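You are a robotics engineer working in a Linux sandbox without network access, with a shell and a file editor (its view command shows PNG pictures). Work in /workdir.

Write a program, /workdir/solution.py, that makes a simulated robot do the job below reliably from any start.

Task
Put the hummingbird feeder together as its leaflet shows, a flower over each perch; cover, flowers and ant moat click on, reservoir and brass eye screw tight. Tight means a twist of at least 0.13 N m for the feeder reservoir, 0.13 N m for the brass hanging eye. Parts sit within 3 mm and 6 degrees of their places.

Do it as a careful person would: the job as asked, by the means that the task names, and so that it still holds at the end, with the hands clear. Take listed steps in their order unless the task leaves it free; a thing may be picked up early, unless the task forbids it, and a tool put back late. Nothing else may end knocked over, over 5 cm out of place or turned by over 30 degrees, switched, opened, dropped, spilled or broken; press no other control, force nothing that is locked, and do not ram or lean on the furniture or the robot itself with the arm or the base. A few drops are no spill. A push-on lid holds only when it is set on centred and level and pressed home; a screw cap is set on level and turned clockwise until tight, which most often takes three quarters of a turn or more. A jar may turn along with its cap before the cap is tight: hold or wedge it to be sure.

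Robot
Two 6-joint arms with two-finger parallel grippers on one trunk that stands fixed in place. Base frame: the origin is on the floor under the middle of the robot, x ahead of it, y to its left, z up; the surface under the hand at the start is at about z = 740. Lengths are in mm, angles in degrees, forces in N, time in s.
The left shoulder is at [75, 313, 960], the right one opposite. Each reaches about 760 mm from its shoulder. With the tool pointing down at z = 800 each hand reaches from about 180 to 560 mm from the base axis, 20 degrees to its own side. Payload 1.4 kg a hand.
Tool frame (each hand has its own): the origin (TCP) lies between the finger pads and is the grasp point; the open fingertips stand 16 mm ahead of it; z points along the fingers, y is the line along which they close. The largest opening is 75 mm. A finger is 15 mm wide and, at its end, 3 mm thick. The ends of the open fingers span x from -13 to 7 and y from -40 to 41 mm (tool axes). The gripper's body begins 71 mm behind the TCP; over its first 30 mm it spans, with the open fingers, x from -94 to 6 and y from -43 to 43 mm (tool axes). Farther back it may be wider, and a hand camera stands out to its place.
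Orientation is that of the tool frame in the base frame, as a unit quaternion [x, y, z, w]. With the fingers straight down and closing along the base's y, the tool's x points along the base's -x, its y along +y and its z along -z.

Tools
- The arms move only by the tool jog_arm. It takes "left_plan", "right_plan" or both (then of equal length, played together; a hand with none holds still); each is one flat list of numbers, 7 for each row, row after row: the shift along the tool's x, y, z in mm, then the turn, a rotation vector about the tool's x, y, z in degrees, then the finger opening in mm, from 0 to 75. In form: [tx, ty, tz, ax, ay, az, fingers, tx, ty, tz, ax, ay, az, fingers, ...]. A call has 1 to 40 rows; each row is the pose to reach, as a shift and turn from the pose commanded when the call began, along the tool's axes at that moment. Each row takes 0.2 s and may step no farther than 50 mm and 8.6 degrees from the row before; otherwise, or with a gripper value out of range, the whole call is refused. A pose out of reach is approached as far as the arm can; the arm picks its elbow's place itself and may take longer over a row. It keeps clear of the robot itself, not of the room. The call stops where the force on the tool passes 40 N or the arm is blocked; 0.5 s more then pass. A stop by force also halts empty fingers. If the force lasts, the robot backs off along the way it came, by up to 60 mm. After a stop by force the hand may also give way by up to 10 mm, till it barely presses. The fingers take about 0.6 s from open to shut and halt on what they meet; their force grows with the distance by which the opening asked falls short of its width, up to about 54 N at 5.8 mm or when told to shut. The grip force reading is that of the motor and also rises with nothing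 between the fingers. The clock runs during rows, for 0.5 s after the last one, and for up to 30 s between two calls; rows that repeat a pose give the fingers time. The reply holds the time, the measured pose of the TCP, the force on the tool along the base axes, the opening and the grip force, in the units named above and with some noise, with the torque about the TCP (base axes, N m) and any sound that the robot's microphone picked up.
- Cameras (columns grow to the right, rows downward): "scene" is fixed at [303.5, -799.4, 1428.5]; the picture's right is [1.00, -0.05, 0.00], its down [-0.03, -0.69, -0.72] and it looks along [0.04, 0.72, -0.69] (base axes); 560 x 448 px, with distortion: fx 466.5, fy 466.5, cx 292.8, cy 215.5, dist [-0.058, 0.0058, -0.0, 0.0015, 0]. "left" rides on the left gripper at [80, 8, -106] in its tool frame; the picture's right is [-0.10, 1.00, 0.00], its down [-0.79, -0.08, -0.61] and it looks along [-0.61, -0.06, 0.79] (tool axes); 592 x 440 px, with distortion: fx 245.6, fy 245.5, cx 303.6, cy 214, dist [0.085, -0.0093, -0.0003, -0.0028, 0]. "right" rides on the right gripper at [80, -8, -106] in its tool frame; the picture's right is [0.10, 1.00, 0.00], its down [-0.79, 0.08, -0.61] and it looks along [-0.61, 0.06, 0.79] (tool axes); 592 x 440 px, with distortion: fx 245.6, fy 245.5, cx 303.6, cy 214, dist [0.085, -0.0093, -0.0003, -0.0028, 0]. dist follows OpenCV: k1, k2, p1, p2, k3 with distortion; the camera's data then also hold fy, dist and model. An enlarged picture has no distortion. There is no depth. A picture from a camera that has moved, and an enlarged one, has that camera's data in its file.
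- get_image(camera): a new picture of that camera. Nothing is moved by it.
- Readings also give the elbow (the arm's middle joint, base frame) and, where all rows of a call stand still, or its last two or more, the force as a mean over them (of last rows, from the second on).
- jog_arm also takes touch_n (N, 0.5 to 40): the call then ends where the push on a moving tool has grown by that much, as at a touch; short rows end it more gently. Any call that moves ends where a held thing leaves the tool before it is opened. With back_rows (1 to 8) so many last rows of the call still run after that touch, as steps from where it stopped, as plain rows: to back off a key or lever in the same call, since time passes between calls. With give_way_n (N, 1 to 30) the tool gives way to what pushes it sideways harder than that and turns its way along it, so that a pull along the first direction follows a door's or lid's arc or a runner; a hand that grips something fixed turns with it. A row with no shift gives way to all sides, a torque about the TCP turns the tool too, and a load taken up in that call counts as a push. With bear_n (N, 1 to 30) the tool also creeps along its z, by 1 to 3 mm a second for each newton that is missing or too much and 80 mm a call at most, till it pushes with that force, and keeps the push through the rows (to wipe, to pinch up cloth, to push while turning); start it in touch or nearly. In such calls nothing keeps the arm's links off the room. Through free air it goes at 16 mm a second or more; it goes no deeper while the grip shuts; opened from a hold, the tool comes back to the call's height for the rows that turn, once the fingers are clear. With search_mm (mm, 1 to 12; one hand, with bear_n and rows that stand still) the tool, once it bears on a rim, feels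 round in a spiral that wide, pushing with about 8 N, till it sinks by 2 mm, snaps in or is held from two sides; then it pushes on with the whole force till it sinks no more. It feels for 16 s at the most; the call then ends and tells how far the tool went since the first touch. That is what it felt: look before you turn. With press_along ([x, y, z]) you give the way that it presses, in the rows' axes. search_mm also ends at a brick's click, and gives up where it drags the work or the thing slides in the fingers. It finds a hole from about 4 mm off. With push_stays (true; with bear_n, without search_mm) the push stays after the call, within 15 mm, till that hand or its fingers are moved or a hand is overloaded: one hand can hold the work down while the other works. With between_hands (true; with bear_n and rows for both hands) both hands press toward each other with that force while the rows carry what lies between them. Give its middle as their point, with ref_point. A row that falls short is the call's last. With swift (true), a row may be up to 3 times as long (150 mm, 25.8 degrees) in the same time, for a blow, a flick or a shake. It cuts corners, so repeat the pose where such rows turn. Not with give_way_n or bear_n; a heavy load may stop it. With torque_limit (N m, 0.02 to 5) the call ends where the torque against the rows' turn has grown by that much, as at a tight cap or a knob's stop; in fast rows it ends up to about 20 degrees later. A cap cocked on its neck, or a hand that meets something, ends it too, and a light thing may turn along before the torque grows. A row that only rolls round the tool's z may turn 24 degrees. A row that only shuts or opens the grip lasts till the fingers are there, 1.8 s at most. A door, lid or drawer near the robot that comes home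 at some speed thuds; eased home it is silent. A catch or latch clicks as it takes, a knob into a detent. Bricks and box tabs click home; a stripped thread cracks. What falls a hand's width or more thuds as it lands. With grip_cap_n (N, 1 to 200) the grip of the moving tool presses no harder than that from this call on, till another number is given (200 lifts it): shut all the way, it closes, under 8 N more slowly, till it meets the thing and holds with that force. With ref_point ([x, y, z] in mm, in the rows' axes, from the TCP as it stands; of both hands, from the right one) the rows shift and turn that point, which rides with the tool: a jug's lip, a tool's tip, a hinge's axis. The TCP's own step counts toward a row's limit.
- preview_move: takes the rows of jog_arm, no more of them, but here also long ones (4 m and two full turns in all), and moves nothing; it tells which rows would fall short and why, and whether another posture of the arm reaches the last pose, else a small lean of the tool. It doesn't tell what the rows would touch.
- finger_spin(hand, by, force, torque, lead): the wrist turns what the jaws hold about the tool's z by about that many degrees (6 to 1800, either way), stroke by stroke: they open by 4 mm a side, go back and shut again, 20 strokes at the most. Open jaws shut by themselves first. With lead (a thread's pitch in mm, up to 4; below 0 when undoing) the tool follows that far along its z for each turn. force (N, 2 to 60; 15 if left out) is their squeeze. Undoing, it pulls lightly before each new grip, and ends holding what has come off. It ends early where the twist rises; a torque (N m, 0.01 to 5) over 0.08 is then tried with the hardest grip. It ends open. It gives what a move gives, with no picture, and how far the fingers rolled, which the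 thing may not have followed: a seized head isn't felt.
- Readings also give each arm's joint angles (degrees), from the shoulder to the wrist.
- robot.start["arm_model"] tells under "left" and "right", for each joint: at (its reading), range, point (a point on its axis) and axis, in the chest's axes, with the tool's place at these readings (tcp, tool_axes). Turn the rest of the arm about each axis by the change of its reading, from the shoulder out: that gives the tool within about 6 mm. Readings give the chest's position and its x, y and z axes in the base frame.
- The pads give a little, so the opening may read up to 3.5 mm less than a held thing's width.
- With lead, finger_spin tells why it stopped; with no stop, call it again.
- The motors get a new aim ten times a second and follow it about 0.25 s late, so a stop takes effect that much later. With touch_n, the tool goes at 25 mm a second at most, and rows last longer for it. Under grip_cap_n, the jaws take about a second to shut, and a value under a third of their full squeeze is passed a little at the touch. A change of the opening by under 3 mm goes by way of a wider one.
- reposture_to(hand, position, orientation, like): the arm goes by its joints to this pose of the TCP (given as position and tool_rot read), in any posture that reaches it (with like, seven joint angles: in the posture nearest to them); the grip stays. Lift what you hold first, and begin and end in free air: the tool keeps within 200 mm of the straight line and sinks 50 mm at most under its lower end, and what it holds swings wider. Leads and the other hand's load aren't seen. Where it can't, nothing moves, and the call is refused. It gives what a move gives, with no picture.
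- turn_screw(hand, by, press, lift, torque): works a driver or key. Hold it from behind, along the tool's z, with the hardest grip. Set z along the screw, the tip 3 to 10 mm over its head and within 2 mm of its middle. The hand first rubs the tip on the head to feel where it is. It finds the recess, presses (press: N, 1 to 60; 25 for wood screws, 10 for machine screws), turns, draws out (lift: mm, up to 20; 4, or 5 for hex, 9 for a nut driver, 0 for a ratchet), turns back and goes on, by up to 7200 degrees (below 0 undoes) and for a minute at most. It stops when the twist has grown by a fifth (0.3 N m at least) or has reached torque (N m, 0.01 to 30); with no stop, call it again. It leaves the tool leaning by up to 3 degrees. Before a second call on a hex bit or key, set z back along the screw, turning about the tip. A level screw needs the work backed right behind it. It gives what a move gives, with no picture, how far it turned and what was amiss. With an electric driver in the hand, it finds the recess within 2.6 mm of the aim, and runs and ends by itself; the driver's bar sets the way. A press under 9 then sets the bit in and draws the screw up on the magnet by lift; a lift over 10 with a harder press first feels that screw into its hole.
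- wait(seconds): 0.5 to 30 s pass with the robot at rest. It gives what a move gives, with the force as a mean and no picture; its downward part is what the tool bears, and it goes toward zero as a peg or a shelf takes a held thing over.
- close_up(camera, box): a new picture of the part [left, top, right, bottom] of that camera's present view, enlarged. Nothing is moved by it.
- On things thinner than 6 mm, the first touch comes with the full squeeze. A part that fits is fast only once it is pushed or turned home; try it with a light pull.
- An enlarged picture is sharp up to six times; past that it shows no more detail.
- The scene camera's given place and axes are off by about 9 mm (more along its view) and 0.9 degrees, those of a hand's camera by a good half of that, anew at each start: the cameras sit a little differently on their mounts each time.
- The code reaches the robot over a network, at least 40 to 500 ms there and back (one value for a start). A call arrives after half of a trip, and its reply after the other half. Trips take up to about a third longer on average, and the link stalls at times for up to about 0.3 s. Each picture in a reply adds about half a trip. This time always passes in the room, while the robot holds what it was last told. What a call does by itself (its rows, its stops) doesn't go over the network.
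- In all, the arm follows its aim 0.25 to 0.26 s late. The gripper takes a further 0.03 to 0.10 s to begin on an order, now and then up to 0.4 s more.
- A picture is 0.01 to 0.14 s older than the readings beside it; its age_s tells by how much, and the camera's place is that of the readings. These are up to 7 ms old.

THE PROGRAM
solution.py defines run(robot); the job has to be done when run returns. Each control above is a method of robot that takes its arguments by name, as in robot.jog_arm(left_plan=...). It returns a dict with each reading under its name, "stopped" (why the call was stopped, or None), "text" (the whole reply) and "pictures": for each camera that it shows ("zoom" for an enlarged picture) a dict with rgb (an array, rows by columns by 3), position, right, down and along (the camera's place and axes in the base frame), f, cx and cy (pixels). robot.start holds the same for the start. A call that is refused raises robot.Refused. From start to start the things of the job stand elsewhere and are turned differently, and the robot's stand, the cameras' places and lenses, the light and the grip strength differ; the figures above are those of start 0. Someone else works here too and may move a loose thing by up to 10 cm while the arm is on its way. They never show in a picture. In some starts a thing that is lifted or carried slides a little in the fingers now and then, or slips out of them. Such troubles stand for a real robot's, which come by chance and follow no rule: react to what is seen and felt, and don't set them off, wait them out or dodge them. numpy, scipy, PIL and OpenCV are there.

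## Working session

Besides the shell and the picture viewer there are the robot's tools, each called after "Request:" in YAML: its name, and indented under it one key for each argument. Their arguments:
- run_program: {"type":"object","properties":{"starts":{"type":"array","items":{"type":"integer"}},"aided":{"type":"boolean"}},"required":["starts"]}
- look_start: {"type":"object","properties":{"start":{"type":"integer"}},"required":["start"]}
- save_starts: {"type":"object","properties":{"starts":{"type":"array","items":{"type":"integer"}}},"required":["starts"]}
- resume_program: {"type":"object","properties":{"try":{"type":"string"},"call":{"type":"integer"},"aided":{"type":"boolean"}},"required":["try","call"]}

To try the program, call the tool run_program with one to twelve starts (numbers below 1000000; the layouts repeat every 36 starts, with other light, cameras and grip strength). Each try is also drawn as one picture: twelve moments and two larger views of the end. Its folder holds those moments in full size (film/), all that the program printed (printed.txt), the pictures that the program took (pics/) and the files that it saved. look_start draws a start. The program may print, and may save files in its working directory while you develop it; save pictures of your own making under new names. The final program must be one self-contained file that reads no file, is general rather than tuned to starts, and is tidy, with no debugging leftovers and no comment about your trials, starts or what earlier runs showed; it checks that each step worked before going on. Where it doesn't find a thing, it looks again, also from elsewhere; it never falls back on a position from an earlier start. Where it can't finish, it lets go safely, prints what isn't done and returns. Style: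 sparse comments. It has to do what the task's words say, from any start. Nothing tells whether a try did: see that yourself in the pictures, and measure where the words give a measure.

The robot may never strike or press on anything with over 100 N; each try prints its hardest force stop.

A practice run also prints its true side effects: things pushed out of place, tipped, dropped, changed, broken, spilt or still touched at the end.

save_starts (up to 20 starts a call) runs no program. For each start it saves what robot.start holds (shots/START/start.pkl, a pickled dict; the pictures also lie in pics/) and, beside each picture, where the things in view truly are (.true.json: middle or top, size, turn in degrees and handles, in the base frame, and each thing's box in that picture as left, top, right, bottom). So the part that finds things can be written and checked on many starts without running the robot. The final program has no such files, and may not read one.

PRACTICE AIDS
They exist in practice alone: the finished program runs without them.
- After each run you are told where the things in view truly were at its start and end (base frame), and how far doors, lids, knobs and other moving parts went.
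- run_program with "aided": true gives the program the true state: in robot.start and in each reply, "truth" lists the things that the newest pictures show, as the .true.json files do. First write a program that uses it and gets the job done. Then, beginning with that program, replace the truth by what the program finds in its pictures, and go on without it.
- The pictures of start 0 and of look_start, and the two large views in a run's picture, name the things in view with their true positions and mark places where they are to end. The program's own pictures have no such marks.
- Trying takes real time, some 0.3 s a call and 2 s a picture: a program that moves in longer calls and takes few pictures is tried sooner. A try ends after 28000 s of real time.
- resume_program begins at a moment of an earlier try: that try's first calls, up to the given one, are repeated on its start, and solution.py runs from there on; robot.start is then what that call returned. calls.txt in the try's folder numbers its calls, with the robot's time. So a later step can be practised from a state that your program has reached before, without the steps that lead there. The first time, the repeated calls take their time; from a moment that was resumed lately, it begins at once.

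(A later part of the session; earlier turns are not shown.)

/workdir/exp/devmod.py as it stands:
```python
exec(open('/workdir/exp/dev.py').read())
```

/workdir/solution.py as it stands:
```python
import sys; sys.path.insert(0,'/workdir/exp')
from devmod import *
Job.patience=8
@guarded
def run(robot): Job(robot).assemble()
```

```bash
cd /workdir && cat src/e_kin.py src/f_arm.py src/g_world.py
```

```text
# ---------------------------------------------------------------- kinematics

# The left arm; the right one is its mirror image. Per joint: the step to it, its axis and its sense.
SHOULDER = np.array([60.0, 300.0, 960.0])
LINKS = (((0, 0, 0), 2, -1), ((20, 0, 0), 1, 1), ((0, 0, 264), 1, 1),
         ((-60, 0, 245), 1, 1), ((0, 0, 74), 0, -1), ((0, 0, 0), 1, 1))
FLANGE = pose(rot_x(90), (44, -166.3, 0))
LIMITS = np.array([(-148, 173), (-88, 118), (2, 175), (-88, 88), (2, 178), (-118, 118)], float)
JOINTS = [0, 1, 3, 4, 5, 6]
MIRROR = {"left": np.ones(4), "right": np.array([1.0, -1.0, 1.0, 1.0])}


def spins(axis, angles):
    """Poses that turn about one coordinate axis."""
    a, i, j = np.radians(angles), (axis + 1) % 3, (axis + 2) % 3
    T = np.tile(np.eye(4), np.shape(a) + (1, 1))
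    T[..., i, i] = T[..., j, j] = np.cos(a)
    T[..., j, i], T[..., i, j] = np.sin(a), -np.sin(a)
    return T


def forward(hand, q):
    """The tool's pose, and the joints' axes and places, for joint angles q[..., 6]."""
    T, axes, places, m = pose(p=SHOULDER), [], [], MIRROR[hand]
    for j, (step, axis, sense) in enumerate(LINKS):
        turn = spins(axis, sense * q[..., j])
        turn[..., :3, 3] = step
        T = T @ turn
        axes.append(sense * T[..., :3, axis] * m[:3] * m[1])
        places.append(T[..., :3, 3] * m[:3])
    return T @ FLANGE * np.outer(m, m), np.stack(axes, -2), np.stack(places, -2)


def inverse(hand, T):
    """Joint angles for tool poses T[..., 4, 4], and how many degrees they keep from their limits."""
    m = MIRROR[hand]
    wrist = T * np.outer(m, m) @ inv(FLANGE)
    x, y, z = np.moveaxis(wrist[..., :3, 3] - SHOULDER, -1, 0)
    q0 = -np.degrees(np.arctan2(y, x))
    R = spins(2, q0) @ wrist
    pitch = np.arctan2(R[..., 0, 1], R[..., 2, 1]) + np.pi
    r, z = np.hypot(x, y) - 20 - 74 * np.sin(pitch), z - 74 * np.cos(pitch)
    upper, lower, kink = 264, np.hypot(60, 245), np.arctan2(60, 245)
    bend = np.arccos(np.clip((r * r + z * z - upper ** 2 - lower ** 2) / (2 * upper * lower), -1, 1))
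    q1 = np.arctan2(r, z) - np.arctan2(lower * np.sin(bend), upper + lower * np.cos(bend))
    q = np.degrees(np.stack([np.radians(q0), q1, bend + kink, pitch - q1 - bend - kink,
                             np.arccos(np.clip(R[..., 1, 1], -1, 1)), np.arctan2(-R[..., 1, 0], R[..., 1, 2])], -1))
    spare = np.minimum(q - LIMITS[:, 0], LIMITS[:, 1] - q).min(-1)
    return q, np.minimum(spare, np.minimum(np.degrees(bend) - 12, 70 - np.abs(q[..., 4] - 90)))


def leverage(axes, places, point):
    """The nudge at a point per degree about each axis, as columns."""
    return np.vstack([np.radians(np.cross(axes, point - places)).T, axes.T])


def gravity(hand, q):
    """The torque of the arm's own weight on each joint, in N m."""
    T, axes, places = forward(hand, q)
    hand_middle = T[..., :3, 3] + T[..., :3, :3] @ (-44, 0, -110)
    masses = ((1, 1.2, places[..., 1:3, :].mean(-2)), (2, 0.9, places[..., 2:4, :].mean(-2)),
              (4, 0.8, places[..., 4, :]), (5, 0.9, hand_middle))
    return sum(kg * (np.arange(6) <= last) * np.sum(np.cross(at[..., None, :] - places, -0.00981 * UP) * axes, -1)
               for last, kg, at in masses)


# ---------------------------------------------------------------- the arms

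# Per joint, in degrees: how far it trails its command, its least step, its play and its sag per N m.
FRICTION = np.array([0.35, 1.35, 0.95, 1.1, 1.0, 0.8])
LEAST_STEP = np.array([0.1, 0.2, 0.2, 0.06, 0.06, 0.15])
PLAY = np.array([0.16, 0.065, 0.01, 0.03, 0.13, 0.08])
SAG = np.array([0, 0.025, 0, 0.55, 0.5, 0])
STIFFNESS = np.radians([80, 80, 80, 10, 10, 10])
# Spread of what differs from start to start: joint offsets, camera mount, shoulder mount.
ERROR_SPREAD = np.array([0.5, 0.6, 0.6, 2.4, 1.0, 2.4, 0.5, 0.5, 0.7, 0.2, 0.2, 0.2, 10, 6, 3, 0.45, 0.4, 0.1])


class Trouble(Exception):
    """A step did not work out."""


class Refusal(Trouble):
    """The robot did not accept a call."""


class Blocked(Trouble):
    """An arm could not go where it was sent."""


class Stuck(Trouble):
    """There is no plan for a step."""


def read_pose(reply, hand):
    return pose(Rotation.from_quat(reply[hand + "_tool_rot"]).as_matrix(), reply[hand + "_position"])


def between(A, B, share):
    return nudged(A, gap(A, B) * share)


class Arm:
    """One arm. q is what its motors read, aim what they were told, T where its tool truly is.

    Its failures are the poses at which something went wrong; plans avoid them.
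    """

    def __init__(self, call, hand, start):
        self.call, self.hand = call, hand
        self.side = MIRROR[hand][1]
        self.shoulder = SHOULDER * MIRROR[hand][:3]
        self.errors, self.play = np.zeros(18), np.zeros(6)
        self.q = self.aim = np.array(start[hand + "_joint angles"])[JOINTS]
        self.lens = View(start["pictures"][hand])
        self.given_mount = self.mount = inv(read_pose(start, hand)) @ self.lens.T
        self.balance = np.ones(3)
        self.opening, self.load, self.held_width, self.lost = 75.0, None, 0.0, True
        self.failures = []
        self.read(start)

    def read(self, reply):
        q = np.array(reply[self.hand + "_joint angles"])[JOINTS]
        T, axes, places = forward(self.hand, q)
        weight = 1 / np.array([0.12, 0.12, 0.12, 0.05, 0.05, 0.05])
        slope = leverage(axes, places, T[:3, 3]) * weight[:, None]
        miss = gap(T, read_pose(reply, self.hand)) * weight
        self.moved_to(q + np.linalg.solve(slope.T @ slope + np.eye(6) / 0.04 ** 2, slope.T @ miss))
        self.width = reply[self.hand + "_width"]
        self.force = np.array(reply[self.hand + "_wrist_force"])
        self.torque = np.array(reply[self.hand + "_ft_torque"])

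    def moved_to(self, q):
        self.play = np.clip(self.play + q - self.q, -PLAY, PLAY)
        self.q = q

    @property
    def stand(self):
        return nudged(pose(p=self.shoulder), self.errors[12:]) @ pose(p=-self.shoulder)

    @property
    def bent(self):
        return self.q + SAG * gravity(self.hand, self.q) - self.play

    @property
    def T(self):
        return self.tool(self.bent)

    @property
    def eye(self):
        return nudged(self.mount, self.errors[6:12])

    def tool(self, bent):
        return self.stand @ forward(self.hand, bent + self.errors[:6])[0]

    def camera(self, bent):
        return self.tool(bent) @ self.eye

    def angles(self, T):
        """Motor angles for true poses, and their distance from the limits."""
        q, spare = inverse(self.hand, inv(self.stand) @ T)
        q = q - self.errors[:6] - SAG * gravity(self.hand, q)
        return q, np.minimum(spare + 2, np.minimum(q - LIMITS[:, 0], LIMITS[:, 1] - q).min(-1))

    def jump(self, q):
        """Goes by the joints through free air; this also makes the aim known again."""
        aim = q + FRICTION * np.clip((q - self.q) / 2, -1, 1)
        T = forward(self.hand, aim)[0]
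        try:
            reply = self.call("reposture_to", hand=self.hand, position=T[:3, 3].tolist(), like=np.insert(aim, 2, 0).tolist(),
                              orientation=Rotation.from_matrix(T[:3, :3]).as_quat().tolist())
            self.aim, self.lost = aim, bool(reply["stopped"])
        except Refusal:
            DEV.say("refused", self.q, q)  # dev
            self.lost = False
            self.steer([aim, aim])
        if np.abs(self.q - q).max() > 12:
            self.failures.append(self.tool(q))
            raise Blocked("the %s arm did not get there" % self.hand)

    def steer(self, aims, opening=None, **options):
        """Sends the motors through these aims, one row each or more. A stretched arm gets longer to come to rest."""
        self.opening = self.opening if opening is None else float(np.clip(opening, 0, 75))
        if self.lost:
            self.jump(self.q)
        rows = [self.aim]
        for aim in aims:
            way = forward(self.hand, np.linspace(rows[-1], aim, 7))[0]
            steps = norm(np.reshape([gap(a, b) for a, b in zip(way, way[1:])], (-1, 2, 3)), axis=2)
            rows += list(np.linspace(rows[-1], aim, int(6 * (steps / (44, 8.2)).max()) + 2)[1:])
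        rows = rows[1:] + rows[-1:] * (3 if rows[-1][2] < 55 else 0)
        while rows:
            batch, rows = rows[:20], rows[20:]
            steps = inv(forward(self.hand, self.aim)[0]) @ forward(self.hand, np.array(batch))[0]
            plan = [float(x) for D in steps for x in (*D[:3, 3], *rotvec(D[:3, :3]), self.opening)]
            reply = self.call("jog_arm", **{self.hand + "_plan": plan}, **options)
            self.aim = batch[-1]
            DEV.note("steer", hand=self.hand, n=DEV.n, aim=self.aim, q=self.q, rows=len(batch))  # dev
            if "torque grew" in (reply["stopped"] or ""):
                self.aim = self.q
                break
            if reply["stopped"] or "out of reach" in reply["text"]:
                wanted, self.aim, self.lost = self.aim, self.q, True
                if reply["stopped"] or rows or np.abs(wanted - self.q).max() > 6:
                    self.failures.append(self.tool(wanted))
                    raise Trouble(reply["stopped"]) if reply["stopped"] else Blocked("the %s arm fell short" % self.hand)
        return reply

    def follow(self, poses, opening=None, rest=0, force=0.0, tip=(0, 0, 0), **options):
        """Follows true poses, leading each joint by its friction, and by what it takes to bear down with a force."""
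        path, spare = self.angles(np.array(poses))
        if spare.min() < min(1.5, self.angles(self.T)[1] - 1):
            self.failures.append(self.T)
            raise Blocked("out of the %s arm's reach" % self.hand)
        lead, aims = self.aim - self.q - self.bearing(self.q, force, tip), []
        for step, q in zip(np.diff(np.vstack([self.q - self.play, path]), axis=0), path):
            lead = np.clip(lead + 12 * step, -FRICTION - PLAY, FRICTION + PLAY)
            aims.append(q + lead + self.bearing(q, force, tip))
        return self.steer(aims + aims[-1:] * rest, opening, **options)

    def bearing(self, q, force, tip):
        """How far the joints must be led for a point of the tool to bear down with a force."""
        T, axes, places = forward(self.hand, q + self.errors[:6])
        return -force * np.cross(axes, apply(T, tip) - places)[:, 2] / 1000 / STIFFNESS

    def glide(self, T, pace=25.0, **options):
        """Goes straight to a true pose, pace mm a row."""
        now = self.T
        way = gap(now, T)
        n = int(max(norm(way[:3]) / pace, norm(way[3:]) / min(pace, 7.0))) + 1
        return self.follow([between(now, T, (k + 1) / n) for k in range(n)], **options)

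    def slopes(self, point):
        _, axes, places = forward(self.hand, self.bent + self.errors[:6])
        return leverage(axes, places, apply(inv(self.stand), point))

    def settle(self, T, near=1.0, tip=(0, 0, 0), tries=5, rise=0.5):
        """Works a point of the tool to within near of its goal; small errors are left to the wrist.

        With no weight on rise, it is only put on the arc along which the shoulder alone takes it there.
        """
        weight, before, least = np.array([1, 1, rise, 0.6, 0.6, 0.6]), self.q + 1, np.inf
        for attempt in range(tries + 1):
            now = self.T @ pose(p=tip)
            miss, slope = gap(now, T @ pose(p=tip)), self.slopes(now[:3, 3])
            if not rise:
                arc = slope[:, 1] / slope[2, 1]
                miss, slope = miss - arc * miss[2], slope - np.outer(arc, slope[2])
            DEV.settle(self, attempt, miss)  # dev
            miss, slope = miss * weight, slope * weight[:, None]
            if (norm(miss[:3]) < near and norm(miss[3:]) < near + 0.7) or attempt == tries:
                return norm(miss[:3])
            choices = []
            for free in itertools.product((0, 1), *[(0, 1)[:1 + (rise > 0)]] * 2, (0, 1), (0, 1), (0, 1)):
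                step = np.linalg.solve((slope * free).T @ (slope * free) + 0.02 * np.eye(6), (slope * free).T @ miss)
                doubt = norm(slope * LEAST_STEP * free) ** 2
                choices.append((norm(miss - slope @ step) ** 2 + doubt, np.round(step, 6)))
            step = min(choices, key=lambda choice: choice[0])[1] * (0.5 if norm(miss) > least + 2 else 1)
            least = min(least, norm(miss))
            sense, lag = np.sign(step), self.aim - self.q
            step = step + sense * PLAY - self.play * np.abs(sense)
            stuck = np.abs(self.q - before) < 0.3
            lead = sense * np.clip(lag * sense, FRICTION + 0.7 * LEAST_STEP, np.where(stuck, 2.5, 1.25) * FRICTION)
            before = self.q
            aim = self.q + np.where(sense == 0, 0.5 * lag, lead + step)
            self.steer([aim, aim])

    def dip(self, by, point):
        """Lowers a point of the tool, or lifts it, by the shoulder alone."""
        step, lag = -by / self.slopes(point)[2, 1], self.aim - self.q
        aim = self.q + 0.4 * np.clip(lag, -FRICTION, FRICTION)
        aim[1] = self.q[1] + np.sign(step) * np.clip(np.sign(step) * lag[1], FRICTION[1] + 0.2, 2.4)
        return self.steer([aim + np.eye(6)[1] * step * share for share in (0, 0.33, 0.67, 1)])

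    def push(self, force, tip, rows=4):
        """Bears straight down on what a point of the tool touches."""
        lead = self.bearing(self.q, force, tip)
        lead[:3] += np.clip(self.bearing(self.q, 4, tip), -FRICTION, FRICTION)[:3] * (force > 0)
        return self.steer(list(np.linspace(self.aim, self.q + lead, rows + 1)[1:]) + [self.q + lead])

    def grip(self, opening):
        self.rest(1, opening)

    def rest(self, rows, opening=None):
        self.steer([self.q if self.lost else self.aim] * rows, opening)

    def picture(self, box=None):
        """A picture of the hand's camera, or of a box in it, with the hand noted as hiding things."""
        if box is None:
            view = View(self.call("get_image", camera=self.hand)["pictures"][self.hand], self.balance)
        else:
            view = View(self.call("close_up", camera=self.hand, box=box)["pictures"]["zoom"], self.balance)
        self.moved_to(inverse(self.hand, view.T @ inv(self.given_mount))[0])
        view.T = self.T @ self.eye
        view.hand = [(fingers(max(self.width, 0)), inv(self.eye)), (PALM, inv(self.eye))]
        view.unhide()
        view.arm, view.bent = self, self.bent
        DEV.view(view)  # dev
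        return view

    def close_up(self, points, spare=6.0):
        """An enlarged picture that takes in these points and spare mm around them."""
        self.lens.T = self.T @ self.eye
        pixels = self.lens.project(points)
        spare = spare * self.lens.f / norm(np.mean(points, 0) - self.lens.T[:3, 3])
        low = np.clip(pixels.min(0) - spare, 0, self.lens.size)
        high = np.clip(pixels.max(0) + spare, 0, self.lens.size)
        size = np.minimum(max((high - low).max(), 130), self.lens.size)
        low = np.clip((low + high - size) / 2, 0, self.lens.size - size)
        return self.picture([int(x) for x in (*low, *(low + size))])


# ---------------------------------------------------------------- what is where

class Thing:
    """A part or an obstacle. Once fitted, it has a parent and a place on it."""

    def __init__(self, kind, T):
        self.kind, self.pose, self.shape = kind, T, SHAPES.get(kind)
        self.parent = self.hand = self.stay = None
        self.examined = self.firm = self.pressed = False
        self.sources, self.bias = [], np.eye(4)
        self.looks = self.misses = self.turned = 0

    @property
    def T(self):
        carrier = self.hand or self.parent
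        return self.pose if carrier is None else carrier.T @ self.pose

    @property
    def root(self):
        return self.parent.root if self.parent else self

    @property
    def middle(self):
        return apply(self.T, self.shape.middle)

    @property
    def foot(self):
        return apply(self.T, (0, 0, self.shape.shell[:, 2].min()))

    def put(self, T, parent=None, hand=None):
        carrier = hand or parent
        self.parent, self.hand = parent, hand
        self.pose = T if carrier is None else inv(carrier.T) @ T

    def distance(self, points):
        local = apply(inv(self.T), points)
        return np.min([solid.distance(local) for solid in SOLIDS[self.kind]], 0)


class Stay:
    """A part standing level at one place, with the sightings of it there. Only the base shows its turn well."""

    def __init__(self, kind, T):
        self.kind, self.T, self.sightings = kind, T, []

    def add(self, view, found):
        turn = heading(self.T[:, 0]) - heading(found.T[:, 0])
        T = found.T @ pose(rot_z(turn - wrap(turn, 90) * (self.kind == "base")))
        floor = np.diag([0.4, 0.4, 0.4, 0.2, 0.2, 0.2 if self.kind == "base" else 99]) ** 2
        info = inv(inv(found.info + 1e-6 * np.eye(6)) + floor)
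        self.sightings.append((view.arm, view.bent, inv(view.T) @ T, info))


def calibrate(arms, stays, rounds=3):
    """Finds the arms' errors that make all sightings agree with each other and with the table."""
    size = 18 * len(arms)
    for _ in range(rounds):
        H = np.diag(np.tile(ERROR_SPREAD, len(arms)) ** -2.0)
        g = -H @ np.concatenate([arm.errors for arm in arms])
        eliminated = []
        for stay in stays:
            own = np.diag([1e-6, 1e-6, 6, 100, 100, 1e-4])
            pull = own @ np.r_[0, 0, TABLE - stay.T[2, 3], gap(stay.T, levelled(stay.T))[3:]]
            cross = np.zeros((6, size))
            for arm, bent, seen, info in stay.sightings:
                tool, axes, places = forward(arm.hand, bent + arm.errors[:6])
                stand = arm.stand
                camera = stand @ tool @ arm.eye
                miss, at, R = gap(stay.T, camera @ seen), stay.T[:3, 3], tool[:3, :3]
                slope, k = np.zeros((6, size)), 18 * arms.index(arm)
                slope[:, k:k + 18] = np.hstack([leverage(axes, apply(stand, places), at), np.vstack([R, 0 * R]),
                                                leverage(R.T, camera[:3, 3], at), np.eye(6)[:, :3],
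                                                leverage(np.eye(3), arm.shoulder, at)])
                W = info / np.sqrt(1 + miss @ info @ miss / 12)
                H += slope.T @ W @ slope
                g -= slope.T @ W @ miss
                own, pull, cross = own + W, pull + W @ miss, cross + W @ slope
            free, tied = np.linalg.solve(own, pull), np.linalg.solve(own, cross)
            H -= cross.T @ tied
            g += cross.T @ free
            eliminated.append((free, tied))
        step = np.linalg.solve(H, g)
        for k, arm in enumerate(arms):
            arm.errors = arm.errors + step[18 * k:18 * k + 18]
        for stay, (free, tied) in zip(stays, eliminated):
            stay.T = nudged(stay.T, free + tied @ step)


def colour_balance(view):
    """Gains that give the table its usual colour."""
    grid = np.array(list(itertools.product(range(330, 620, 10), range(-450, 450, 10), [TABLE])), float)
    pixels = view.project(grid[apply(inv(view.T), grid)[:, 2] > 20])
    rgb = view.sample(pixels[view.inside(pixels)][None])[0]
    rgb = rgb[rgb[:, 1] >= np.percentile(rgb[:, 1], 60)]
    return TABLE_COLOUR / np.median(rgb / rgb[:, 1:2], 0)


def find_mount(arm):
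    """Finds where the camera sits by the outline of the fingers at three openings."""
    views, shapes = [], []
    for opening in (40, 0, 75):
        arm.grip(opening)
        view = arm.picture([150, 130, 450, 355])
        view.T, view.screens = arm.given_mount, []
        views.append(view)
        shapes.append(fingers(max(arm.width, 0), 4))
    best = max((fit(views, shapes, pose(p=(x, y, 0)), 8, (8, 8, 8, 0.3, 0.3, 0.3), 9)
                for x in (-5, 5) for y in (-5, 5)), key=lambda found: found.score)
    DEV.say("mount", arm.hand, gap(np.eye(4), best.T), round(best.score, 2))  # dev
    arm.mount = inv(best.T) @ arm.given_mount
    return best.score
```

```bash
cd /workdir && cat src/i_plan.py
```

```text
# ---------------------------------------------------------------- room and reach

# The balls (x, y, z, radius) of the hand that come nearest to the robot's trunk.
CORNERS = np.array([(89, 0, -119, 31)] + [(x, y, -78, 23) for x in (-5, -89) for y in (-36, 36)])


@functools.lru_cache(None)
def hand_balls(width):
    """Balls (x, y, z, radius) that fill the hand, in the tool's frame."""
    balls = []
    for z in (15.5, 12, 6, 0, -7, -14, -23, -32, -42, -52):
        back = np.interp(-z, (-16, -13, 14, 38, 62), (-6.4, -9.5, -32, -58, -100))
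        thick = np.interp(-z, (-16, 14, 38, 62), (1.7, 6.5, 17, 27))
        spare = np.interp(-z, (-6, 14, 52), (0.3, 1.5, 5))
        xs = np.linspace(back, 4.5 if z > 14 else 7, int((7 - back) / (6 + spare * 2)) + 2)
        balls += [(x, side * (width / 2 + y), z, spare) for x in xs for y in (2 * spare, thick) for side in (-1, 1)]
    reach = max(32, width / 2 + 16)
    balls += [(x, y, -78, 23) for x in range(-5, -95, -21) for y in np.linspace(-reach, reach, 5)]
    balls += [(-44, 0, z, 44) for z in range(-115, -200, -27)] + [(-105, 0, -180, 58)]
    balls += [(x, 0, -122, 15) for x in range(0, 70, 16)] + [(89, 0, -119, 31)]
    return np.array(balls)


def carried(poses, points):
    """Points of one frame at each of its poses."""
    return points @ poses[..., :3, :3].swapaxes(-1, -2) + poses[..., None, :3, 3]


def clearances(points, radii, things):
    """How far each ball keeps from the table and from things; more than 30 mm is not told apart."""
    radii = np.broadcast_to(radii, points.shape[:-1])
    least = np.minimum(points[..., 2] - radii - TABLE, 30)
    low, high = (points - radii[..., None]).min((0, 1)), (points + radii[..., None]).max((0, 1))
    for thing in things:
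        at, extent = thing.T[:3, 3], EXTENTS[thing.kind] + 30
        if ((at > low - extent) & (at < high + extent)).all():
            near = norm(points - at, axis=-1) < extent + radii
            least[near] = np.minimum(least[near], thing.distance(points[near]) - radii[near])
    return least


def room(poses, width, things):
    balls = hand_balls(round(width))
    return clearances(carried(np.array(poses), balls[:, :3]), balls[:, 3], things).min()


def tightness(spare, least=0.8):
    return 3 * np.exp(-spare / 2) + 8 * max(0.8 - spare, 0) if spare > least else np.inf


def backed(T, by):
    return T @ pose(p=(0, 0, -by))


def nearness(poses, T):
    return np.exp(-np.sum(((poses - T) / (0.55, 0.55, 0.55, 30)) ** 2, (1, 2)))


def strain(arm, T):
    """What it costs an arm to work at poses T; infinite where it can't."""
    cost = np.full(T.shape[:-2], np.inf)
    fair = (T[..., 2, 2] < np.where(T[..., 2, 3] > TABLE + 190, 0.25, -0.3)) & (norm(T[..., :3, 3] - arm.shoulder, axis=-1) < 790)
    T = T[fair]
    (q, spare), lean = arm.angles(T), np.degrees(np.arccos(np.minimum(-T[:, 2, 2], 1)))
    near = (T[:, 0, 3] < 350) & (spare > 4)
    corners = carried(forward(arm.hand, q[near])[0], CORNERS[:, :3]) - UP * TABLE
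    spare[near] *= (SOLIDS["robot"][0].distance(corners) > CORNERS[:, 3]).all(1)
    effort = (lean / 22) ** 2 + 2 * (lean / 48) ** 4 + np.clip(-arm.side * T[:, 1, 3] - 60, 0, None) / 40
    effort += np.clip(58 - q[:, 2], 0, None) ** 2 / 200
    effort += sum(5 * nearness(T, failure) for failure in arm.failures)
    cost[fair] = np.where(spare > 4, effort + 3 * np.exp(np.minimum(4 - spare, 0) / 7), np.inf)
    return cost


def working_strain(arm, T, lift):
    """The strain at poses T and on the way down to them."""
    cost = strain(arm, T)
    fair = np.isfinite(cost)
    cost[fair] = np.maximum(cost[fair], np.maximum(strain(arm, raised(T[fair], lift)), strain(arm, backed(T[fair], lift))))
    return cost


def easiest(options, width, things, need):
    """Of (cost, arm, poses) options, the cheapest arm and poses at which the hand has the room it needs."""
    for cost, arm, poses in sorted(options, key=lambda option: option[0]):
        if np.isfinite(cost) and room(poses, width, things) > need:
            return arm, poses
    raise Stuck("no hand can get there")


def viewpoint(arms, point, distance, things, turn=0.0):
    """An arm and a pose from which it sees a point above its fingers, turned about as wished round its line of sight."""
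    ways, options = list(itertools.product((1, 1.35), range(-30, 61, 10), range(-120, 121, 30))), []
    for arm in arms:
        poses = np.array([pose(rot_z(heading(point - arm.shoulder)) @ rot_y(-lean) @ rot_z(yaw) @ DOWN, point)
                          @ pose(p=-arm.eye[:3, 3] - far * distance * rot_y(-16)[:, 2]) for far, lean, yaw in ways])
        options += [(cost + ((yaw - turn) / 35) ** 2 + 15 * (far - 1) + (lean < 0), arm, [T])
                    for cost, T, (far, lean, yaw) in zip(strain(arm, poses), poses, ways)]
    arm, (T,) = easiest(options, 75, things, 25)
    return arm, T


def above(arm, T, height):
    """The pose raised by as much of a height as the arm can reach."""
    poses = np.array([raised(T, by) for by in np.linspace(height, 0, 9)])
    return poses[np.argmax(arm.angles(poses)[1] > 3)]


def way_out(arm, T, width, things):
    """A pose in free air to which the hand has a straight way from T."""
    def worth(step):
        way = np.array([shifted(T, step * share) for share in (0.2, 0.4, 0.6, 0.8, 1)])
        if arm.angles(way)[1].min() < 2.5:
            return -np.inf
        return 3 * min(room(way, width, things), here - 0.5, 3) + min(room(way[-1:], width, things), 12)

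    here, steps = room([T], width, things), [-T[:3, 2] * 55, UP * 55, -T[:3, 2] * 35, UP * 35]
    steps += [UP * rise + unit(T[:3, 0] * (1, 1, 0)) * level for level, rise in ((45, 30), (-45, 30), (70, 8), (-70, 8))]
    return shifted(T, max(steps + [np.zeros(3)], key=worth))


def lifted(arm, q, step):
    """Joint angles with the tool moved upward by a step, drawn in or tipped back as far as that takes."""
    T = arm.tool(q)
    inward = unit((arm.shoulder - T[:3, 3]) * (1, 1, 0))
    higher, spare = arm.angles(np.array([shifted(T, step + inward * back) for back in range(0, 120, 15)]))
    return higher[np.argmax(spare > 4)] if spare.max() > 4 else q - np.eye(6)[1] * step[2] / 6


def route(arm, goal, things):
    """Joint angles to pass on the way to a goal so that nothing is touched, the goal included.

    A swinging arm strays from its path, so the room that it is to keep grows with the distance from both ends.
    """
    balls = hand_balls(round(max(arm.opening, arm.width)))
    for thing in things:
        if thing.root is arm.load:
            shell = apply(inv(arm.T) @ thing.T, thing.shape.shell[::len(thing.shape.shell) // 50 + 1])
            balls = np.vstack([balls, np.pad(shell, ((0, 0), (0, 1)))])
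    things, radii = [thing for thing in things if thing.root is not arm.load], np.r_[balls[:, 3], [52] * 4]

    def centres(q):
        T, _, places = forward(arm.hand, q + arm.errors[:6])
        shares = np.linspace(0, 1, 4)[:, None]
        forearm = apply(arm.stand, places[:, 2:3] * shares + places[:, 3:4] * (1 - shares))
        return np.concatenate([carried(arm.stand @ T, balls[:, :3]), forearm], 1)

    def vias(q, points):
        nearest = min(things, key=lambda thing: (thing.distance(points) - radii).min())
        away = unit((points.mean(0) - nearest.T[:3, 3]) * (1, 1, 0))
        return [(0, q)] + [(100 + rise + aside, lifted(arm, q, UP * rise + away * aside))
                           for rise, aside in ((45, 0), (100, 0), (170, 0), (260, 0), (45, 50), (130, 70))]

    @functools.lru_cache(None)
    def leg(i, j):
        """What the lack of room between two stops costs, and the least room there."""
        a, b = stops[i][1], stops[j][1]
        points = centres(np.linspace(a, b, int(np.abs(b - a)[:4].max() / 2.5 + np.abs(b - a).max() / 10) + 2))
        need = np.minimum((at_ends[:, None] - 3 + norm(points - ends[:, None], axis=-1) / 5).min(0), 35)
        spare = clearances(points, radii + 5, things) + 5
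        return np.sum(np.maximum(need - spare, 0).max(1) ** 2 + 200 * np.maximum(-spare.min(1), 0)), spare.min()

    ends = centres(np.array([arm.q, goal]))
    at_ends = clearances(ends, radii, things)
    stops, best = vias(arm.q, ends[0]) + vias(goal, ends[1]), (np.inf, 0, [])
    for toll, i, j in sorted((stops[i][0] + stops[j][0], i, j) for i in range(7) for j in range(7, 14)):
        if toll < best[0]:
            way = list(dict.fromkeys((0, i, j, 7)))
            costs, spares = zip(*map(leg, way, way[1:]))
            best = min(best, (toll + sum(costs), min(spares), way[1:]))
    DEV.route(arm, best, at_ends.min())  # dev
    if best[1] < min(at_ends.min(), 0) - 3:
        arm.failures.append(arm.tool(goal))
        raise Blocked("the %s arm has no free way" % arm.hand)
    return [stops[k][1] for k in best[2]]


# ---------------------------------------------------------------- grasps

Grasp = collections.namedtuple("Grasp", "T lean width cost")
ROUGH = 2.5
Plan = collections.namedtuple("Plan", "cost arm grasp opening goal")
DETOUR = 9.0


@functools.lru_cache(None)
def grasps(kind):
    """All ways to hold a kind of part, as the tool's pose in the part's frame."""
    around, ends = range(0, 360, 15), (0, 180)
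    # Per hold: where the pads meet the part, its width there, the depths in the fingers, and a cost.
    holds = {
        "base": [(pose(rot_z(a)) @ pose(rot_z(b), (0, 57.4, 21)) @ pose(p=(-6, 0, 0)), 3.2, (6,), 0)
                 for a in around for b in ends],
        "cover": [(pose(rot_z(a), (0, 0, 25)), 42, (7, 11), 0) for a in around],
        "perch": [(pose(rot_z(a), (x, 0, 7)), 14, (12, 15), (x - 3) ** 2 / 25) for a in ends for x in (2.5, 5, 7.5)]
                 + [(pose(rot_z(a + 90), (0, y, 10.5)), 14, (13, 16), ROUGH) for a in ends for y in (-3, 3)]
                 + [(pose(rot_y(-23) @ rot_z(a), (-0.5, 0, 9)), 17.3, (13,), 2 * ROUGH) for a in range(0, 360, 30) if a % 90]
                 + [(pose(rot_z(a + 90), (15.5, 0, 6)), 45, (10, 13), ROUGH) for a in ends]
                 + [(pose(rot_x(-9 * y) @ rot_z(a), (35, y, 5.8)), 6, (12,), 2 * ROUGH) for a in around[::3] for y in (-10, 10)],
        "flower": [(pose(rot_z(a), (0, 0, 20)), 27, (8, 11), 0) for a in around]
                  + [(pose(rot_z(a) @ DOWN, (0, 0, 3)), 9, (13.5,), ROUGH) for a in around[::2]],
        "gasket": [(pose(rot_z(a), (0, 0, 4)), 29, (14, 15), 0) for a in around],
        "reservoir": [(pose(rot_z(a), (0, 0, 95)), 56, (0,), 0) for a in around],
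        "moat": [(pose(rot_z(a), (0, 0, 32)), 53, (2, 8), 0) for a in around]
                + [(pose(rot_z(a) @ DOWN, (0, 0, 6)), 32, (12,), ROUGH) for a in around[::2]],
        "eye": [(pose(rot_z(a), (0, 0, 26)), 28.3 if a % 180 else 4.7, (9, 5, 14), 0) for a in range(0, 360, 90)],
    }[kind]
    steepest = {"base": 50, "cover": 50, "gasket": 50, "perch": 170}.get(kind, 120)
    found, alone = [], [Thing(kind, pose(p=(0, 0, 2 * TABLE)))]
    for (frame, width, depths, cost), lean in itertools.product(holds, range(-steepest, steepest + 1, 10)):
        for k, depth in enumerate(depths):
            T = frame @ pose(DOWN @ rot_y(lean)) @ pose(p=(-np.interp(lean, (-30, 0, 30), (1.5, -1, -3)), 0, -depth))
            if (cost < 2 * ROUGH or width > 6 or abs(lean) < 61) and room([alone[0].T @ T], min(width + 10, 75), alone) > 0.8:
                found.append(Grasp(T, lean, width, cost + 0.7 * k))
    return found


def blindness(kind, grasp):
    """What it costs that the camera sees a part's seat at a low angle, or a perch's from across the cover."""
    camera = apply(grasp.T, (80, 0, -106)) - UP * grasp.T[2, 3] / 2
    return (max(angle_between(camera, UP) - (38 if kind == "perch" and camera[0] < 0 else 48), 0) / 8) ** 2


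def grasps_of(thing, things):
    """A base is held by the topmost large part on it."""
    tops = [part for kind in ("cover", "reservoir", "moat") for part in things if part.kind == kind and part.root is thing]
    top = (tops or [thing])[-1]
    return grasps(top.kind) if top is thing else [grasp._replace(T=inv(thing.T) @ top.T @ grasp.T) for grasp in grasps(top.kind)]


def off_table(poses, options):
    """Whether the hand keeps off the table, for each grasp and each pose of the part."""
    lowest = np.zeros((len(options), len(poses)))
    for i, grasp in enumerate(options):
        balls = hand_balls(round(grasp.width + 9))
        lowest[i] = (poses[:, 2] @ grasp.T @ np.c_[balls[:, :3], np.ones(len(balls))].T - balls[:, 3]).min(1)
    return lowest > TABLE + 0.8


def holding_strain(arm, poses, options, lift, fair=True):
    """The strain for each grasp and each pose of the part."""
    i, j = np.nonzero(np.broadcast_to(fair, (len(options), len(poses))))
    cost = np.full((len(options), len(poses)), np.inf)
    cost[i, j] = working_strain(arm, poses[j] @ np.array([grasp.T for grasp in options])[i], lift)
    return cost


def take_room(thing, grasp, things):
    """The room that the hand has to take a part, and the opening for it."""
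    way = [backed(thing.T @ grasp.T, by) for by in (0, 15, 35, 55)]
    best = (-np.inf, 0)
    for extra in (22, 14, 9):
        opening = min(grasp.width + extra, 75)
        best = max(best, (min(room(way, opening, things), extra / 3), opening))
        if best[0] > 2.5:
            break
    return best


def place_room(goal, grasp, things):
    there = goal @ grasp.T
    return room([there, raised(there, 14), backed(there, 25)], min(grasp.width + 6, 75), things)


def choose(arms, thing, goals, things, extra=None, limit=np.inf):
    """The cheapest plan to take a part straight to a goal, or None. Goals that cost extra are places on the table."""
    options, ranked = grasps_of(thing, things), []
    weight = 1.5 if extra is None else 0.5
    if extra is None:
        options = [grasp for grasp in options if grasp.cost < ROUGH]
        extra = np.array([[blindness(thing.kind, grasp)] for grasp in options])
    others = [other for other in things if other.root is not thing]
    fair = off_table(thing.T[None], options)
    for arm in arms:
        take = holding_strain(arm, thing.T[None], options, 55, fair)[:, 0] + [grasp.cost for grasp in options]
        total = take[:, None] + weight * holding_strain(arm, goals, options, 25, take[:, None] < limit) + extra
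        ranked += [(total[i, j], arm, i, j) for i in np.flatnonzero(take < limit) for j in np.argsort(total[i])[:6]]
    takes, best = functools.lru_cache(None)(lambda i: take_room(thing, options[i], things)), None
    for cost, arm, i, j in sorted(ranked, key=lambda entry: entry[0])[:1500]:
        if cost >= limit:
            break
        spare, opening = takes(i)
        cost += tightness(spare, -3.5)
        if cost < limit:
            cost += tightness(place_room(goals[j], options[i], others))
        if cost < limit:
            best, limit = Plan(cost, arm, options[i], opening, goals[j]), cost
    return best


def best_goal(arm, goals, things, extra=0.0, need=-0.5):
    """The goal to which an arm best takes its load as it is now held, or None."""
    grasp = Grasp(inv(arm.load.pose), 0, arm.width + 1, 0)
    others = [other for other in things if other.root is not arm.load]
    costs = holding_strain(arm, goals, [grasp], 25)[0] + extra
    ranked = [(costs[j] + 3 * np.exp(-spare / 2), j) for j in np.argsort(costs)[:40] if np.isfinite(costs[j])
              for spare in [place_room(goals[j], grasp, others)] if spare > need]
    if not ranked: DEV.say("no goal", np.sort(costs)[:3], [round(place_room(goals[j], grasp, others), 1) for j in np.argsort(costs)[:3]])  # dev
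    return goals[min(ranked)[1]] if ranked else None


def stopovers(thing, spots, every_rest=False):
    """Poses in which a part may be let go on the table, and for each the index of the one that it then falls into."""
    rests = RESTS[thing.kind][:None if every_rest else 1]
    topples = [(rest, k) for rest, k in TOPPLES.get(thing.kind, ()) if k < len(rests)]
    rests += [levelled(thing.T)[:3, :3].T @ thing.T[:3, :3]] * bool(thing.T[2, 2] < 0.85)
    ways, places = list(zip(rests, itertools.count())) + topples, list(itertools.product(spots, range(0, 360, 30)))
    poses = [shifted(resting(thing.kind, rest, yaw), (*spot, 0)) for rest, _ in ways for spot, yaw in places]
    return np.reshape(poses, (-1, 4, 4)), np.array([k * len(places) + i for _, k in ways for i in range(len(places))], int)


def remaining_costs(arms, thing, stops, falls, goals, things):
    """What it would still cost to bring a part from each stop to a goal, by way of other stops if need be."""
    options, finishes, eases = grasps_of(thing, things), [], []
    others = [other for other in things if other.root is not thing]
    fair = off_table(stops, options)
    for arm in arms:
        costs = 1.5 * holding_strain(arm, goals, options, 25)
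        costs += [[blindness(thing.kind, grasp)] for grasp in options]
        finishes.append([row.min() + tightness(place_room(goals[row.argmin()], grasp, others))
                         if row.min() < 150 and grasp.cost < ROUGH else np.inf for row, grasp in zip(costs, options)])
        eases.append(holding_strain(arm, stops, options, 55, fair) + [[grasp.cost] for grasp in options])
    ease = np.vstack(eases)
    direct, value = ease + np.concatenate(finishes)[:, None], np.full(len(stops), np.inf)
    for k in np.unique(falls):
        there = Thing(thing.kind, stops[k])
        for i in np.argsort(direct[:, k])[:4]:
            if direct[i, k] + 0.3 < value[k]:
                spare = take_room(there, options[i % len(options)], others + [there])[0]
                value[k] = min(value[k], direct[i, k] + tightness(spare))
    value = value[falls]
    for _ in range(2):
        value = np.minimum(value, (ease + (0.5 * ease + value).min(1, keepdims=True, initial=np.inf) + DETOUR).min(0)[falls])
    return value + DETOUR


# ---------------------------------------------------------------- places on the table

def table_grid(table, xs, ys, margin):
    grid = np.array([(x, y, TABLE) for x in xs for y in ys], float)
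    return grid[table.margin(grid) > margin]


def footroom(grid, thing):
    """How far points of the table are from a thing that stands on it."""
    return np.min([thing.distance(grid + UP * z) for z in (4, 12, 22, 40)], 0)


def free_spots(table, thing, things, taboo=()):
    """Some places, spread over the table, where a part can lie with room around it."""
    radius = norm((thing.shape.shell - thing.shape.middle)[:, :2], axis=1).max()
    grid = table_grid(table, range(230, 561, 15), range(-500, 501, 15), radius + 30)
    gaps = [footroom(grid, other) for other in things if other.root is not thing and other.kind != "robot"]
    gaps += [norm(grid - at[:3, 3], axis=1) - 125 for at in taboo]
    spare, spots = np.min(gaps, 0) - radius, set()
    for anchor in ((350, 0), (330, 130), (330, -130), (460, 60), (460, -60), (350, 300), (350, -300), thing.middle[:2]):
        cost = norm(grid[:, :2] - anchor, axis=1) + 6 * np.clip(55 - spare, 0, None) + np.where(spare > 18, 0, np.inf)
        if np.isfinite(cost.min(initial=np.inf)):
            spots.add(tuple(grid[np.argmin(cost), :2]))
    return sorted(spots)


def remoteness(arm, points):
    """What it costs an arm that things lie at these points, up to what it costs to have them handed over."""
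    return np.clip((norm(np.reshape(points, (-1, 3)) - arm.shoulder, axis=1) - 640) / 12, 0, DETOUR)


def screwing_costs(arms, poses, parts):
    """What it costs to fit these parts and turn the threaded ones with the feeder at these poses."""
    costs = []
    for arm in arms:
        r = norm((poses[:, :3, 3] - arm.shoulder)[:, :2], axis=1)
        fetching = remoteness(arm, [part.middle for part in parts]).sum()
        costs.append(np.where((r > 250) & (r < 412) & (poses[:, 0, 3] > 285), ((r - 340) / 45) ** 2 + fetching, np.inf))
    return np.min(costs, 0) + np.clip(315 - poses[:, 0, 3], 0, 30) / 6


def trimming_costs(arms, poses, parts, seats):
    """What it costs to fit these parts, the perches on these seats, with the base at these poses."""
    base, options = Thing("base", pose(p=(0, 0, TABLE))), {}
    feeder = [base, Thing("cover", base.T @ SEATS["cover"][1][0])]
    for grasp in itertools.compress(grasps("perch"), off_table(resting_poses("perch")[:1], grasps("perch"))):
        if grasp.cost < ROUGH and place_room(base.T @ SEATS["perch"][1][0], grasp, feeder) > 1.5:
            options[grasp.lean, grasp.T[1, 1] > 0] = grasp
    goals = (poses[:, None] @ np.reshape(seats, (-1, 4, 4))).reshape(-1, 4, 4)
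    perches = [part.middle for part in parts if part.kind == "perch"]
    blind = np.array([[blindness("perch", grasp)] for grasp in options.values()])
    total = np.min([(1.5 * holding_strain(arm, goals, list(options.values()), 25) + blind).min(0).clip(0, 2 * DETOUR)
                    + remoteness(arm, perches).sum() / max(len(perches), 1) for arm in arms], 0)
    total = total.reshape(len(poses), len(seats)).sum(1)
    for part in parts:
        if part.kind != "perch":
            total += np.min([2 * remoteness(arm, poses[:, :3, 3] - 60 * UP) + remoteness(arm, part.middle) for arm in arms], 0)
    return total


def work_places(table, base, things, yaws):
    """The base's own pose, then others on the table; for each, what its crowding costs and the parts in its way."""
    grid = table_grid(table, range(290, 541, 25), range(-400, 401, 25), 88)
    others = [thing for thing in things if thing.root is not base and thing.kind != "robot"]
    gaps = np.array([footroom(grid, thing) for thing in others])
    movable = np.array([thing.kind in SHAPES for thing in others])[:, None]
    blocking = gaps < np.where(movable, 112, 100)
    crowding = np.where(blocking, np.where(movable, DETOUR + 3, np.inf), 3 * np.exp(np.minimum(112 - gaps, 12) / 14))
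    places = [(base.T, 0.0, [])]
    for k in np.flatnonzero(crowding.sum(0) < 3 * DETOUR):
        cost = DETOUR + crowding[:, k].sum() + norm(grid[k] - base.T[:3, 3]) / 200
        places += [(pose(rot_z(yaw), grid[k]), cost, list(itertools.compress(others, blocking[:, k]))) for yaw in yaws]
    return places
```

```bash
cd /workdir && ls runs | tail -14; cat exp/rv.py; cat dev.sh; for r in runs/048_*26* runs/048_*29*; do echo $r; grep -n TROUBLE $r/say.txt; done
```

```text
047_start54
047_start55
048_start20
048_start21
048_start22
048_start23
048_start24
048_start25
048_start26
048_start27
048_start28
048_start29
048_start30
048_start31
import sys; sys.path.insert(0,'/workdir/exp')
from devmod import *
def views_of(run,calls,cell):
    V=load_views(run); notes={k['call']:k for name,tag,k in load_log('/workdir/runs/'+run) if name=='note' and tag=='view'}
    out=[]
    for n in calls:
        k=notes[n]; arm=[a for a in cell.arms if a.hand==k['hand']][0]
        v=view_of(V[n],arm.balance); v.T=k['T']; eye=inv(k['tool'])@k['T']
        v.hand=[(fingers(max(k['width'],0)),inv(eye)),(PALM,inv(eye))]; v.unhide(); v.arm=arm; v.bent=k['bent']; v.call=n; v.truth=V[n][2].get('truth',[]); v.tool=k['tool']; out.append(v)
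    return out
def state(run,n):
    fs=sorted(int(re.findall(r'state_(\d+)',f)[0]) for f in glob.glob('/workdir/runs/%s/state_*.pkl'%run))
    return DEV.load(None,'%s/state_%d.pkl'%(run,max([k for k in fs if k<=n],default=fs[0])))
def sheet(ims,cols=4,w=400,f='/workdir/tmp/m.png'):
    ims=[cv2.resize(i,(w,w*3//4),interpolation=cv2.INTER_AREA) for i in ims]; ims+=[0*ims[0]]*(-len(ims)%cols)
    cv2.imwrite(f,np.vstack([np.hstack(ims[i:i+cols]) for i in range(0,len(ims),cols)]))
#!/bin/bash
cat > /workdir/solution.py <<F
import sys; sys.path.insert(0,'/workdir/exp')
from devmod import *
Job.patience=${1:-5}
@guarded
def run(robot): Job(robot).assemble()
F
runs/048_start26
115:[223 299s 46c] TROUBLE the perch is not where it was locate:161 < examine:192 < fetch:125 < fit_part:166 < step:385 < assemble:424
143:[265 365s 64c] TROUBLE the perch is not where it was locate:161 < examine:192 < fetch:125 < fit_part:166 < step:385 < assemble:424
268:[475 648s 103c] TROUBLE the base is not where it was locate:161 < sight:95 < enter:107 < fit_part:170 < step:385 < assemble:424
345:[589 809s 128c] TROUBLE the perch is not where it was locate:161 < examine:192 < fetch:125 < fit_part:166 < step:385 < assemble:424
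663:[1085 1512s 234c] TROUBLE no way was found to take the gasket plan:117 < fetch:126 < fit_part:166 < step:385 < assemble:424
694:[1127 1591s 269c] TROUBLE no way was found to take the gasket plan:117 < fetch:126 < fit_part:166 < step:385 < assemble:424
724:[1169 1671s 304c] TROUBLE no way was found to take the gasket plan:117 < fetch:126 < fit_part:166 < step:385 < assemble:424
755:[1211 1754s 339c] TROUBLE no way was found to take the gasket plan:117 < fetch:126 < fit_part:166 < step:385 < assemble:424
runs/048_start29
150:[401 438s 48c] TROUBLE the perch did not find its hole enter:128 < fit_part:170 < step:385 < assemble:424
229:[534 606s 81c] TROUBLE out of the right arm's reach follow:148 < glide:165 < withdraw:76 < take:51 < fetch:138 < fit_part:166
574:[1174 1373s 179c] TROUBLE the base is not where it was locate:161 < sight:95 < enter:107 < fit_part:170 < step:385 < assemble:424
636:[1294 1513s 211c] TROUBLE no way was found to take the eye plan:117 < fetch:126 < fit_part:166 < step:385 < assemble:424
672:[1361 1599s 235c] TROUBLE no way was found to take the eye plan:117 < fetch:126 < fit_part:166 < step:385 < assemble:424
709:[1429 1681s 258c] TROUBLE no way was found to take the eye plan:117 < fetch:126 < fit_part:166 < step:385 < assemble:424
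745:[1496 1763s 279c] TROUBLE no way was found to take the eye plan:117 < fetch:126 < fit_part:166 < step:385 < assemble:424
782:[1565 1848s 301c] TROUBLE no way was found to take the eye plan:117 < fetch:126 < fit_part:166 < step:385 < assemble:424
```

```bash
cd /workdir && cat src/c_parts.py
```

```text
# ---------------------------------------------------------------- the parts

QUARTERS = [pose(rot_z(a)) for a in (0, 90, 180, 270)]


def square(x, half, z):
    return [(x - half, -half, z), (x + half, -half, z), (x + half, half, z), (x - half, half, z)]


SHAPES = {
    "base": Shape("red", [lathe([(0, 0), (59, 0), (59, 28), (55.8, 28)] + arc(53.8, 5, 2, 0, -90) + [(0, 3)], 72)]
                  + [placed(box((57.5, 79.5), (-10.5, 10.5), (0, 16.5)), T) for T in QUARTERS],
                  [apply(T, square(69, 4.5, 16.5)) for T in QUARTERS]),
    "cover": Shape("red", [lathe([(7.9, 0), (55, 0), (55, 7.2), (59.5, 7.2), (59.5, 10.3), (57, 12.5), (21, 12.5),
                                  (21, 33), (15.4, 33), (15.4, 14.9), (7.9, 14.9), (7.9, 0)], 72)],
                   [apply(T, circle(5, 12.5, 41, 20)) for T in QUARTERS]),
    "perch": Shape("green", [box((-6.9, 6.9), (-6.9, 6.9), (0, 13.8), 1.4), box((-4.05, 4.05), (-4.05, 4.05), (-11.5, 2), 0.8),
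                             box((0, 35), (-2.85, 2.85), (3, 8.7), 1.2),
                             placed(lathe(arc(0, -12, 3, -90, 0) + arc(0, 12, 3, 0, 90), 12), pose(rot_x(90), (35, 0, 5.8)))],
                   creases=False),
    "flower": Shape("yellow", [lathe([(0, 0), (3.5, 0), (4.5, 1), (4.5, 9), (9, 9), (10.5, 12.5, 0.4), (11.3, 15.3, 2),
                                      (13, 20.9, 1.6), (12.9, 21, 1.6), (2, 16.9), (0, 16.9)], 48, 6)],
                    [circle(2, 17.2, n=12)]),
    "gasket": Shape("black", [lathe([(8, 0), (14.5, 0), (14.5, 5.6), (8, 5.6), (8, 0)])]),
    "reservoir": Shape("clear", [lathe([(0, 0), (14.2, 0), (14.2, 19.3), (27.7, 39.2)] + arc(22.1, 109.1, 5.6, 0, 90)
                                       + [(8, 114.7), (8, 124), (0, 124)])],
                       [circle(28, z, n=48) for z in (53.8, 73.5, 93.3)]),
    "moat": Shape("red", [lathe([(0, 0), (16, 0), (16, 12), (23.1, 12), (26.5, 34), (23.4, 34), (20.5, 14), (7, 14),
                                 (7, 34), (3, 34), (3, 41), (2, 42), (0, 42)])]),
    "eye": Shape("brass", [lathe([(0, 0), (8.85, 0), (8.85, 10), (4, 13), (0, 13)], 32),
                           placed(lathe(arc(11.8, 0, 2.35, -180, 180, 11), 32), pose(rot_x(90), (0, 0, 26)))]),
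}


def fingers(width, length=5):
    """The two fingers in the tool's frame."""
    levels = ((16, 3.9, -6.4, 0, 0, 1.5, 1.7), (12.9, 7, -9.8, 0, 0, 1.8, 2), (-14.1, 7.3, -32, 0.2, 0.6, 6.4, 6.5),
              (-37.7, 7.4, -57.9, 2.5, 3.5, 16, 18), (-62, 7.4, -100, 3, 3.5, 27, 27))
    V = np.array([(x, width / 2 + y, z) for z, front, back, a, b, c, d in levels[:length]
                  for x, y in ((front, a), (front, c), (back, d), (back, b))])
    F = [(0, 1, 2), (0, 2, 3)]
    for k, i in itertools.product(range(0, len(V) - 4, 4), range(4)):
        j = (i + 1) % 4
        F += [(k + i, k + 4 + j, k + j), (k + i, k + 4 + i, k + 4 + j)]
    F = np.array(F)
    return Shape("dark", [(V, F), (V * (1, -1, 1), F[:, ::-1])], creases=False)


PALM = Shape("dark", [box((-100, 9), (-62, 62), (-100, -60))])


class Tube:
    def __init__(self, outer, low, high, inner=None):
        self.radii = (-outer if inner is None else inner, outer)
        self.span = np.array([self.radii, (low, high)], float)

    def distance(self, p):
        return distance_to_span(np.stack([np.hypot(p[..., 0], p[..., 1]), p[..., 2]], -1), self.span)


class Block:
    def __init__(self, xs, ys, zs, R=np.eye(3)):
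        self.span, self.R = np.array([xs, ys, zs], float), R

    def distance(self, p):
        return distance_to_span(p @ self.R, self.span)


def distance_to_span(p, span):
    d = np.maximum(span[:, 0] - p, p - span[:, 1])
    return norm(np.maximum(d, 0), axis=-1) + np.minimum(d.max(-1), 0)


SOLIDS = {
    "base": [Tube(59, 0, 28, 55.8), Tube(59, 0, 3)]
            + [Block((57, 79.5), (-10.5, 10.5), (0, 16.5), T[:3, :3]) for T in QUARTERS],
    "cover": [Tube(59.5, 0, 12.5), Tube(21, 0, 33, 15.4)],
    "perch": [Block((-7, 7), (-7, 7), (0, 14)), Block((-4, 4), (-4, 4), (-12, 0)),
              Block((0, 35), (-3, 3), (3, 9)), Block((32, 38), (-15, 15), (3, 9))],
    "flower": [Tube(4.5, 0, 9), Tube(11, 9, 15), Tube(14, 15, 21)],
    "gasket": [Tube(14.5, 0, 5.6)],
    "reservoir": [Tube(14.2, 0, 20), Tube(21, 20, 30), Tube(28, 30, 115), Tube(8, 115, 124)],
    "moat": [Tube(16, 0, 12), Tube(26.5, 12, 34), Tube(3, 34, 42)],
    "eye": [Tube(9, 0, 12), Block((-14.2, 14.2), (-2.4, 2.4), (12, 40.2))],
    "board": [Block((-125, 125), (-75, 75), (0, 14)), Block((-123, 123), (-61, 61), (0, 19))],
    "stand": [Tube(36, 0, 17)],
    "robot": [Block((-300, 156), (-432, 432), (76, 138))]
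             + [Block((-20, 150), (y - 80, y + 80), (100, 300)) for y in (-300, 300)],
    "leaflet": [Block((-4, 200), (-212, 212), (0, 330), rot_y(36))],
}
EXTENTS = {kind: max(norm(np.abs(solid.span).max(1)) for solid in solids) for kind, solids in SOLIDS.items()}
COUNTS = {"base": 1, "cover": 1, "perch": 4, "flower": 4, "gasket": 1, "reservoir": 1, "moat": 1, "eye": 1}
# The turn about its own axis after which a part looks the same; 0 for any turn.
SYMMETRY = {"base": 90, "cover": 90, "perch": 360, "flower": 60, "gasket": 0, "reservoir": 0, "moat": 0, "eye": 180}
ORDER = ("cover", "perch", "flower", "gasket", "reservoir", "moat", "eye")
# The steps in which a part may be turned on its seat.
TURN_STEPS = {"cover": 90, "perch": 360, "flower": 20, "gasket": 15, "reservoir": 15, "moat": 15, "eye": 10}
# Screwing tends to drag the cover clockwise, so it goes on turned this far the other way.
COVER_LEAD = 1.5
# What each part goes on, and where.
SEATS = {
    "cover": ("base", [pose(rot_z(COVER_LEAD), (0, 0, 21.2))]),
    "perch": ("base", [T @ pose(p=(69, 0, 16.5)) for T in QUARTERS]),
    "flower": ("cover", [T @ pose(p=(41, 0, 3.3)) for T in QUARTERS]),
    "gasket": ("cover", [pose(p=(0, 0, 14))]),
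    "reservoir": ("cover", [pose(p=(0, 0, 20))]),
    "moat": ("reservoir", [pose(p=(0, 0, 115))]),
    "eye": ("moat", [pose(p=(0, 0, 34))]),
}
# How far above its seat a part meets the rim of its hole.
ENTRY = {"cover": 6.8, "perch": 11.5, "flower": 9, "gasket": 19, "reservoir": 13, "moat": 9, "eye": 8}


def nearest_turn(kind, T, like):
    """Of the poses in which a part looks as it does at T, the one nearest to another."""
    R = T[:3, :3].T @ like[:3, :3]
    turn = np.degrees(np.arctan2(R[1, 0] - R[0, 1], R[0, 0] + R[1, 1]))
    return T @ pose(rot_z(turn - (wrap(turn, SYMMETRY[kind]) if SYMMETRY[kind] else 0)))
```

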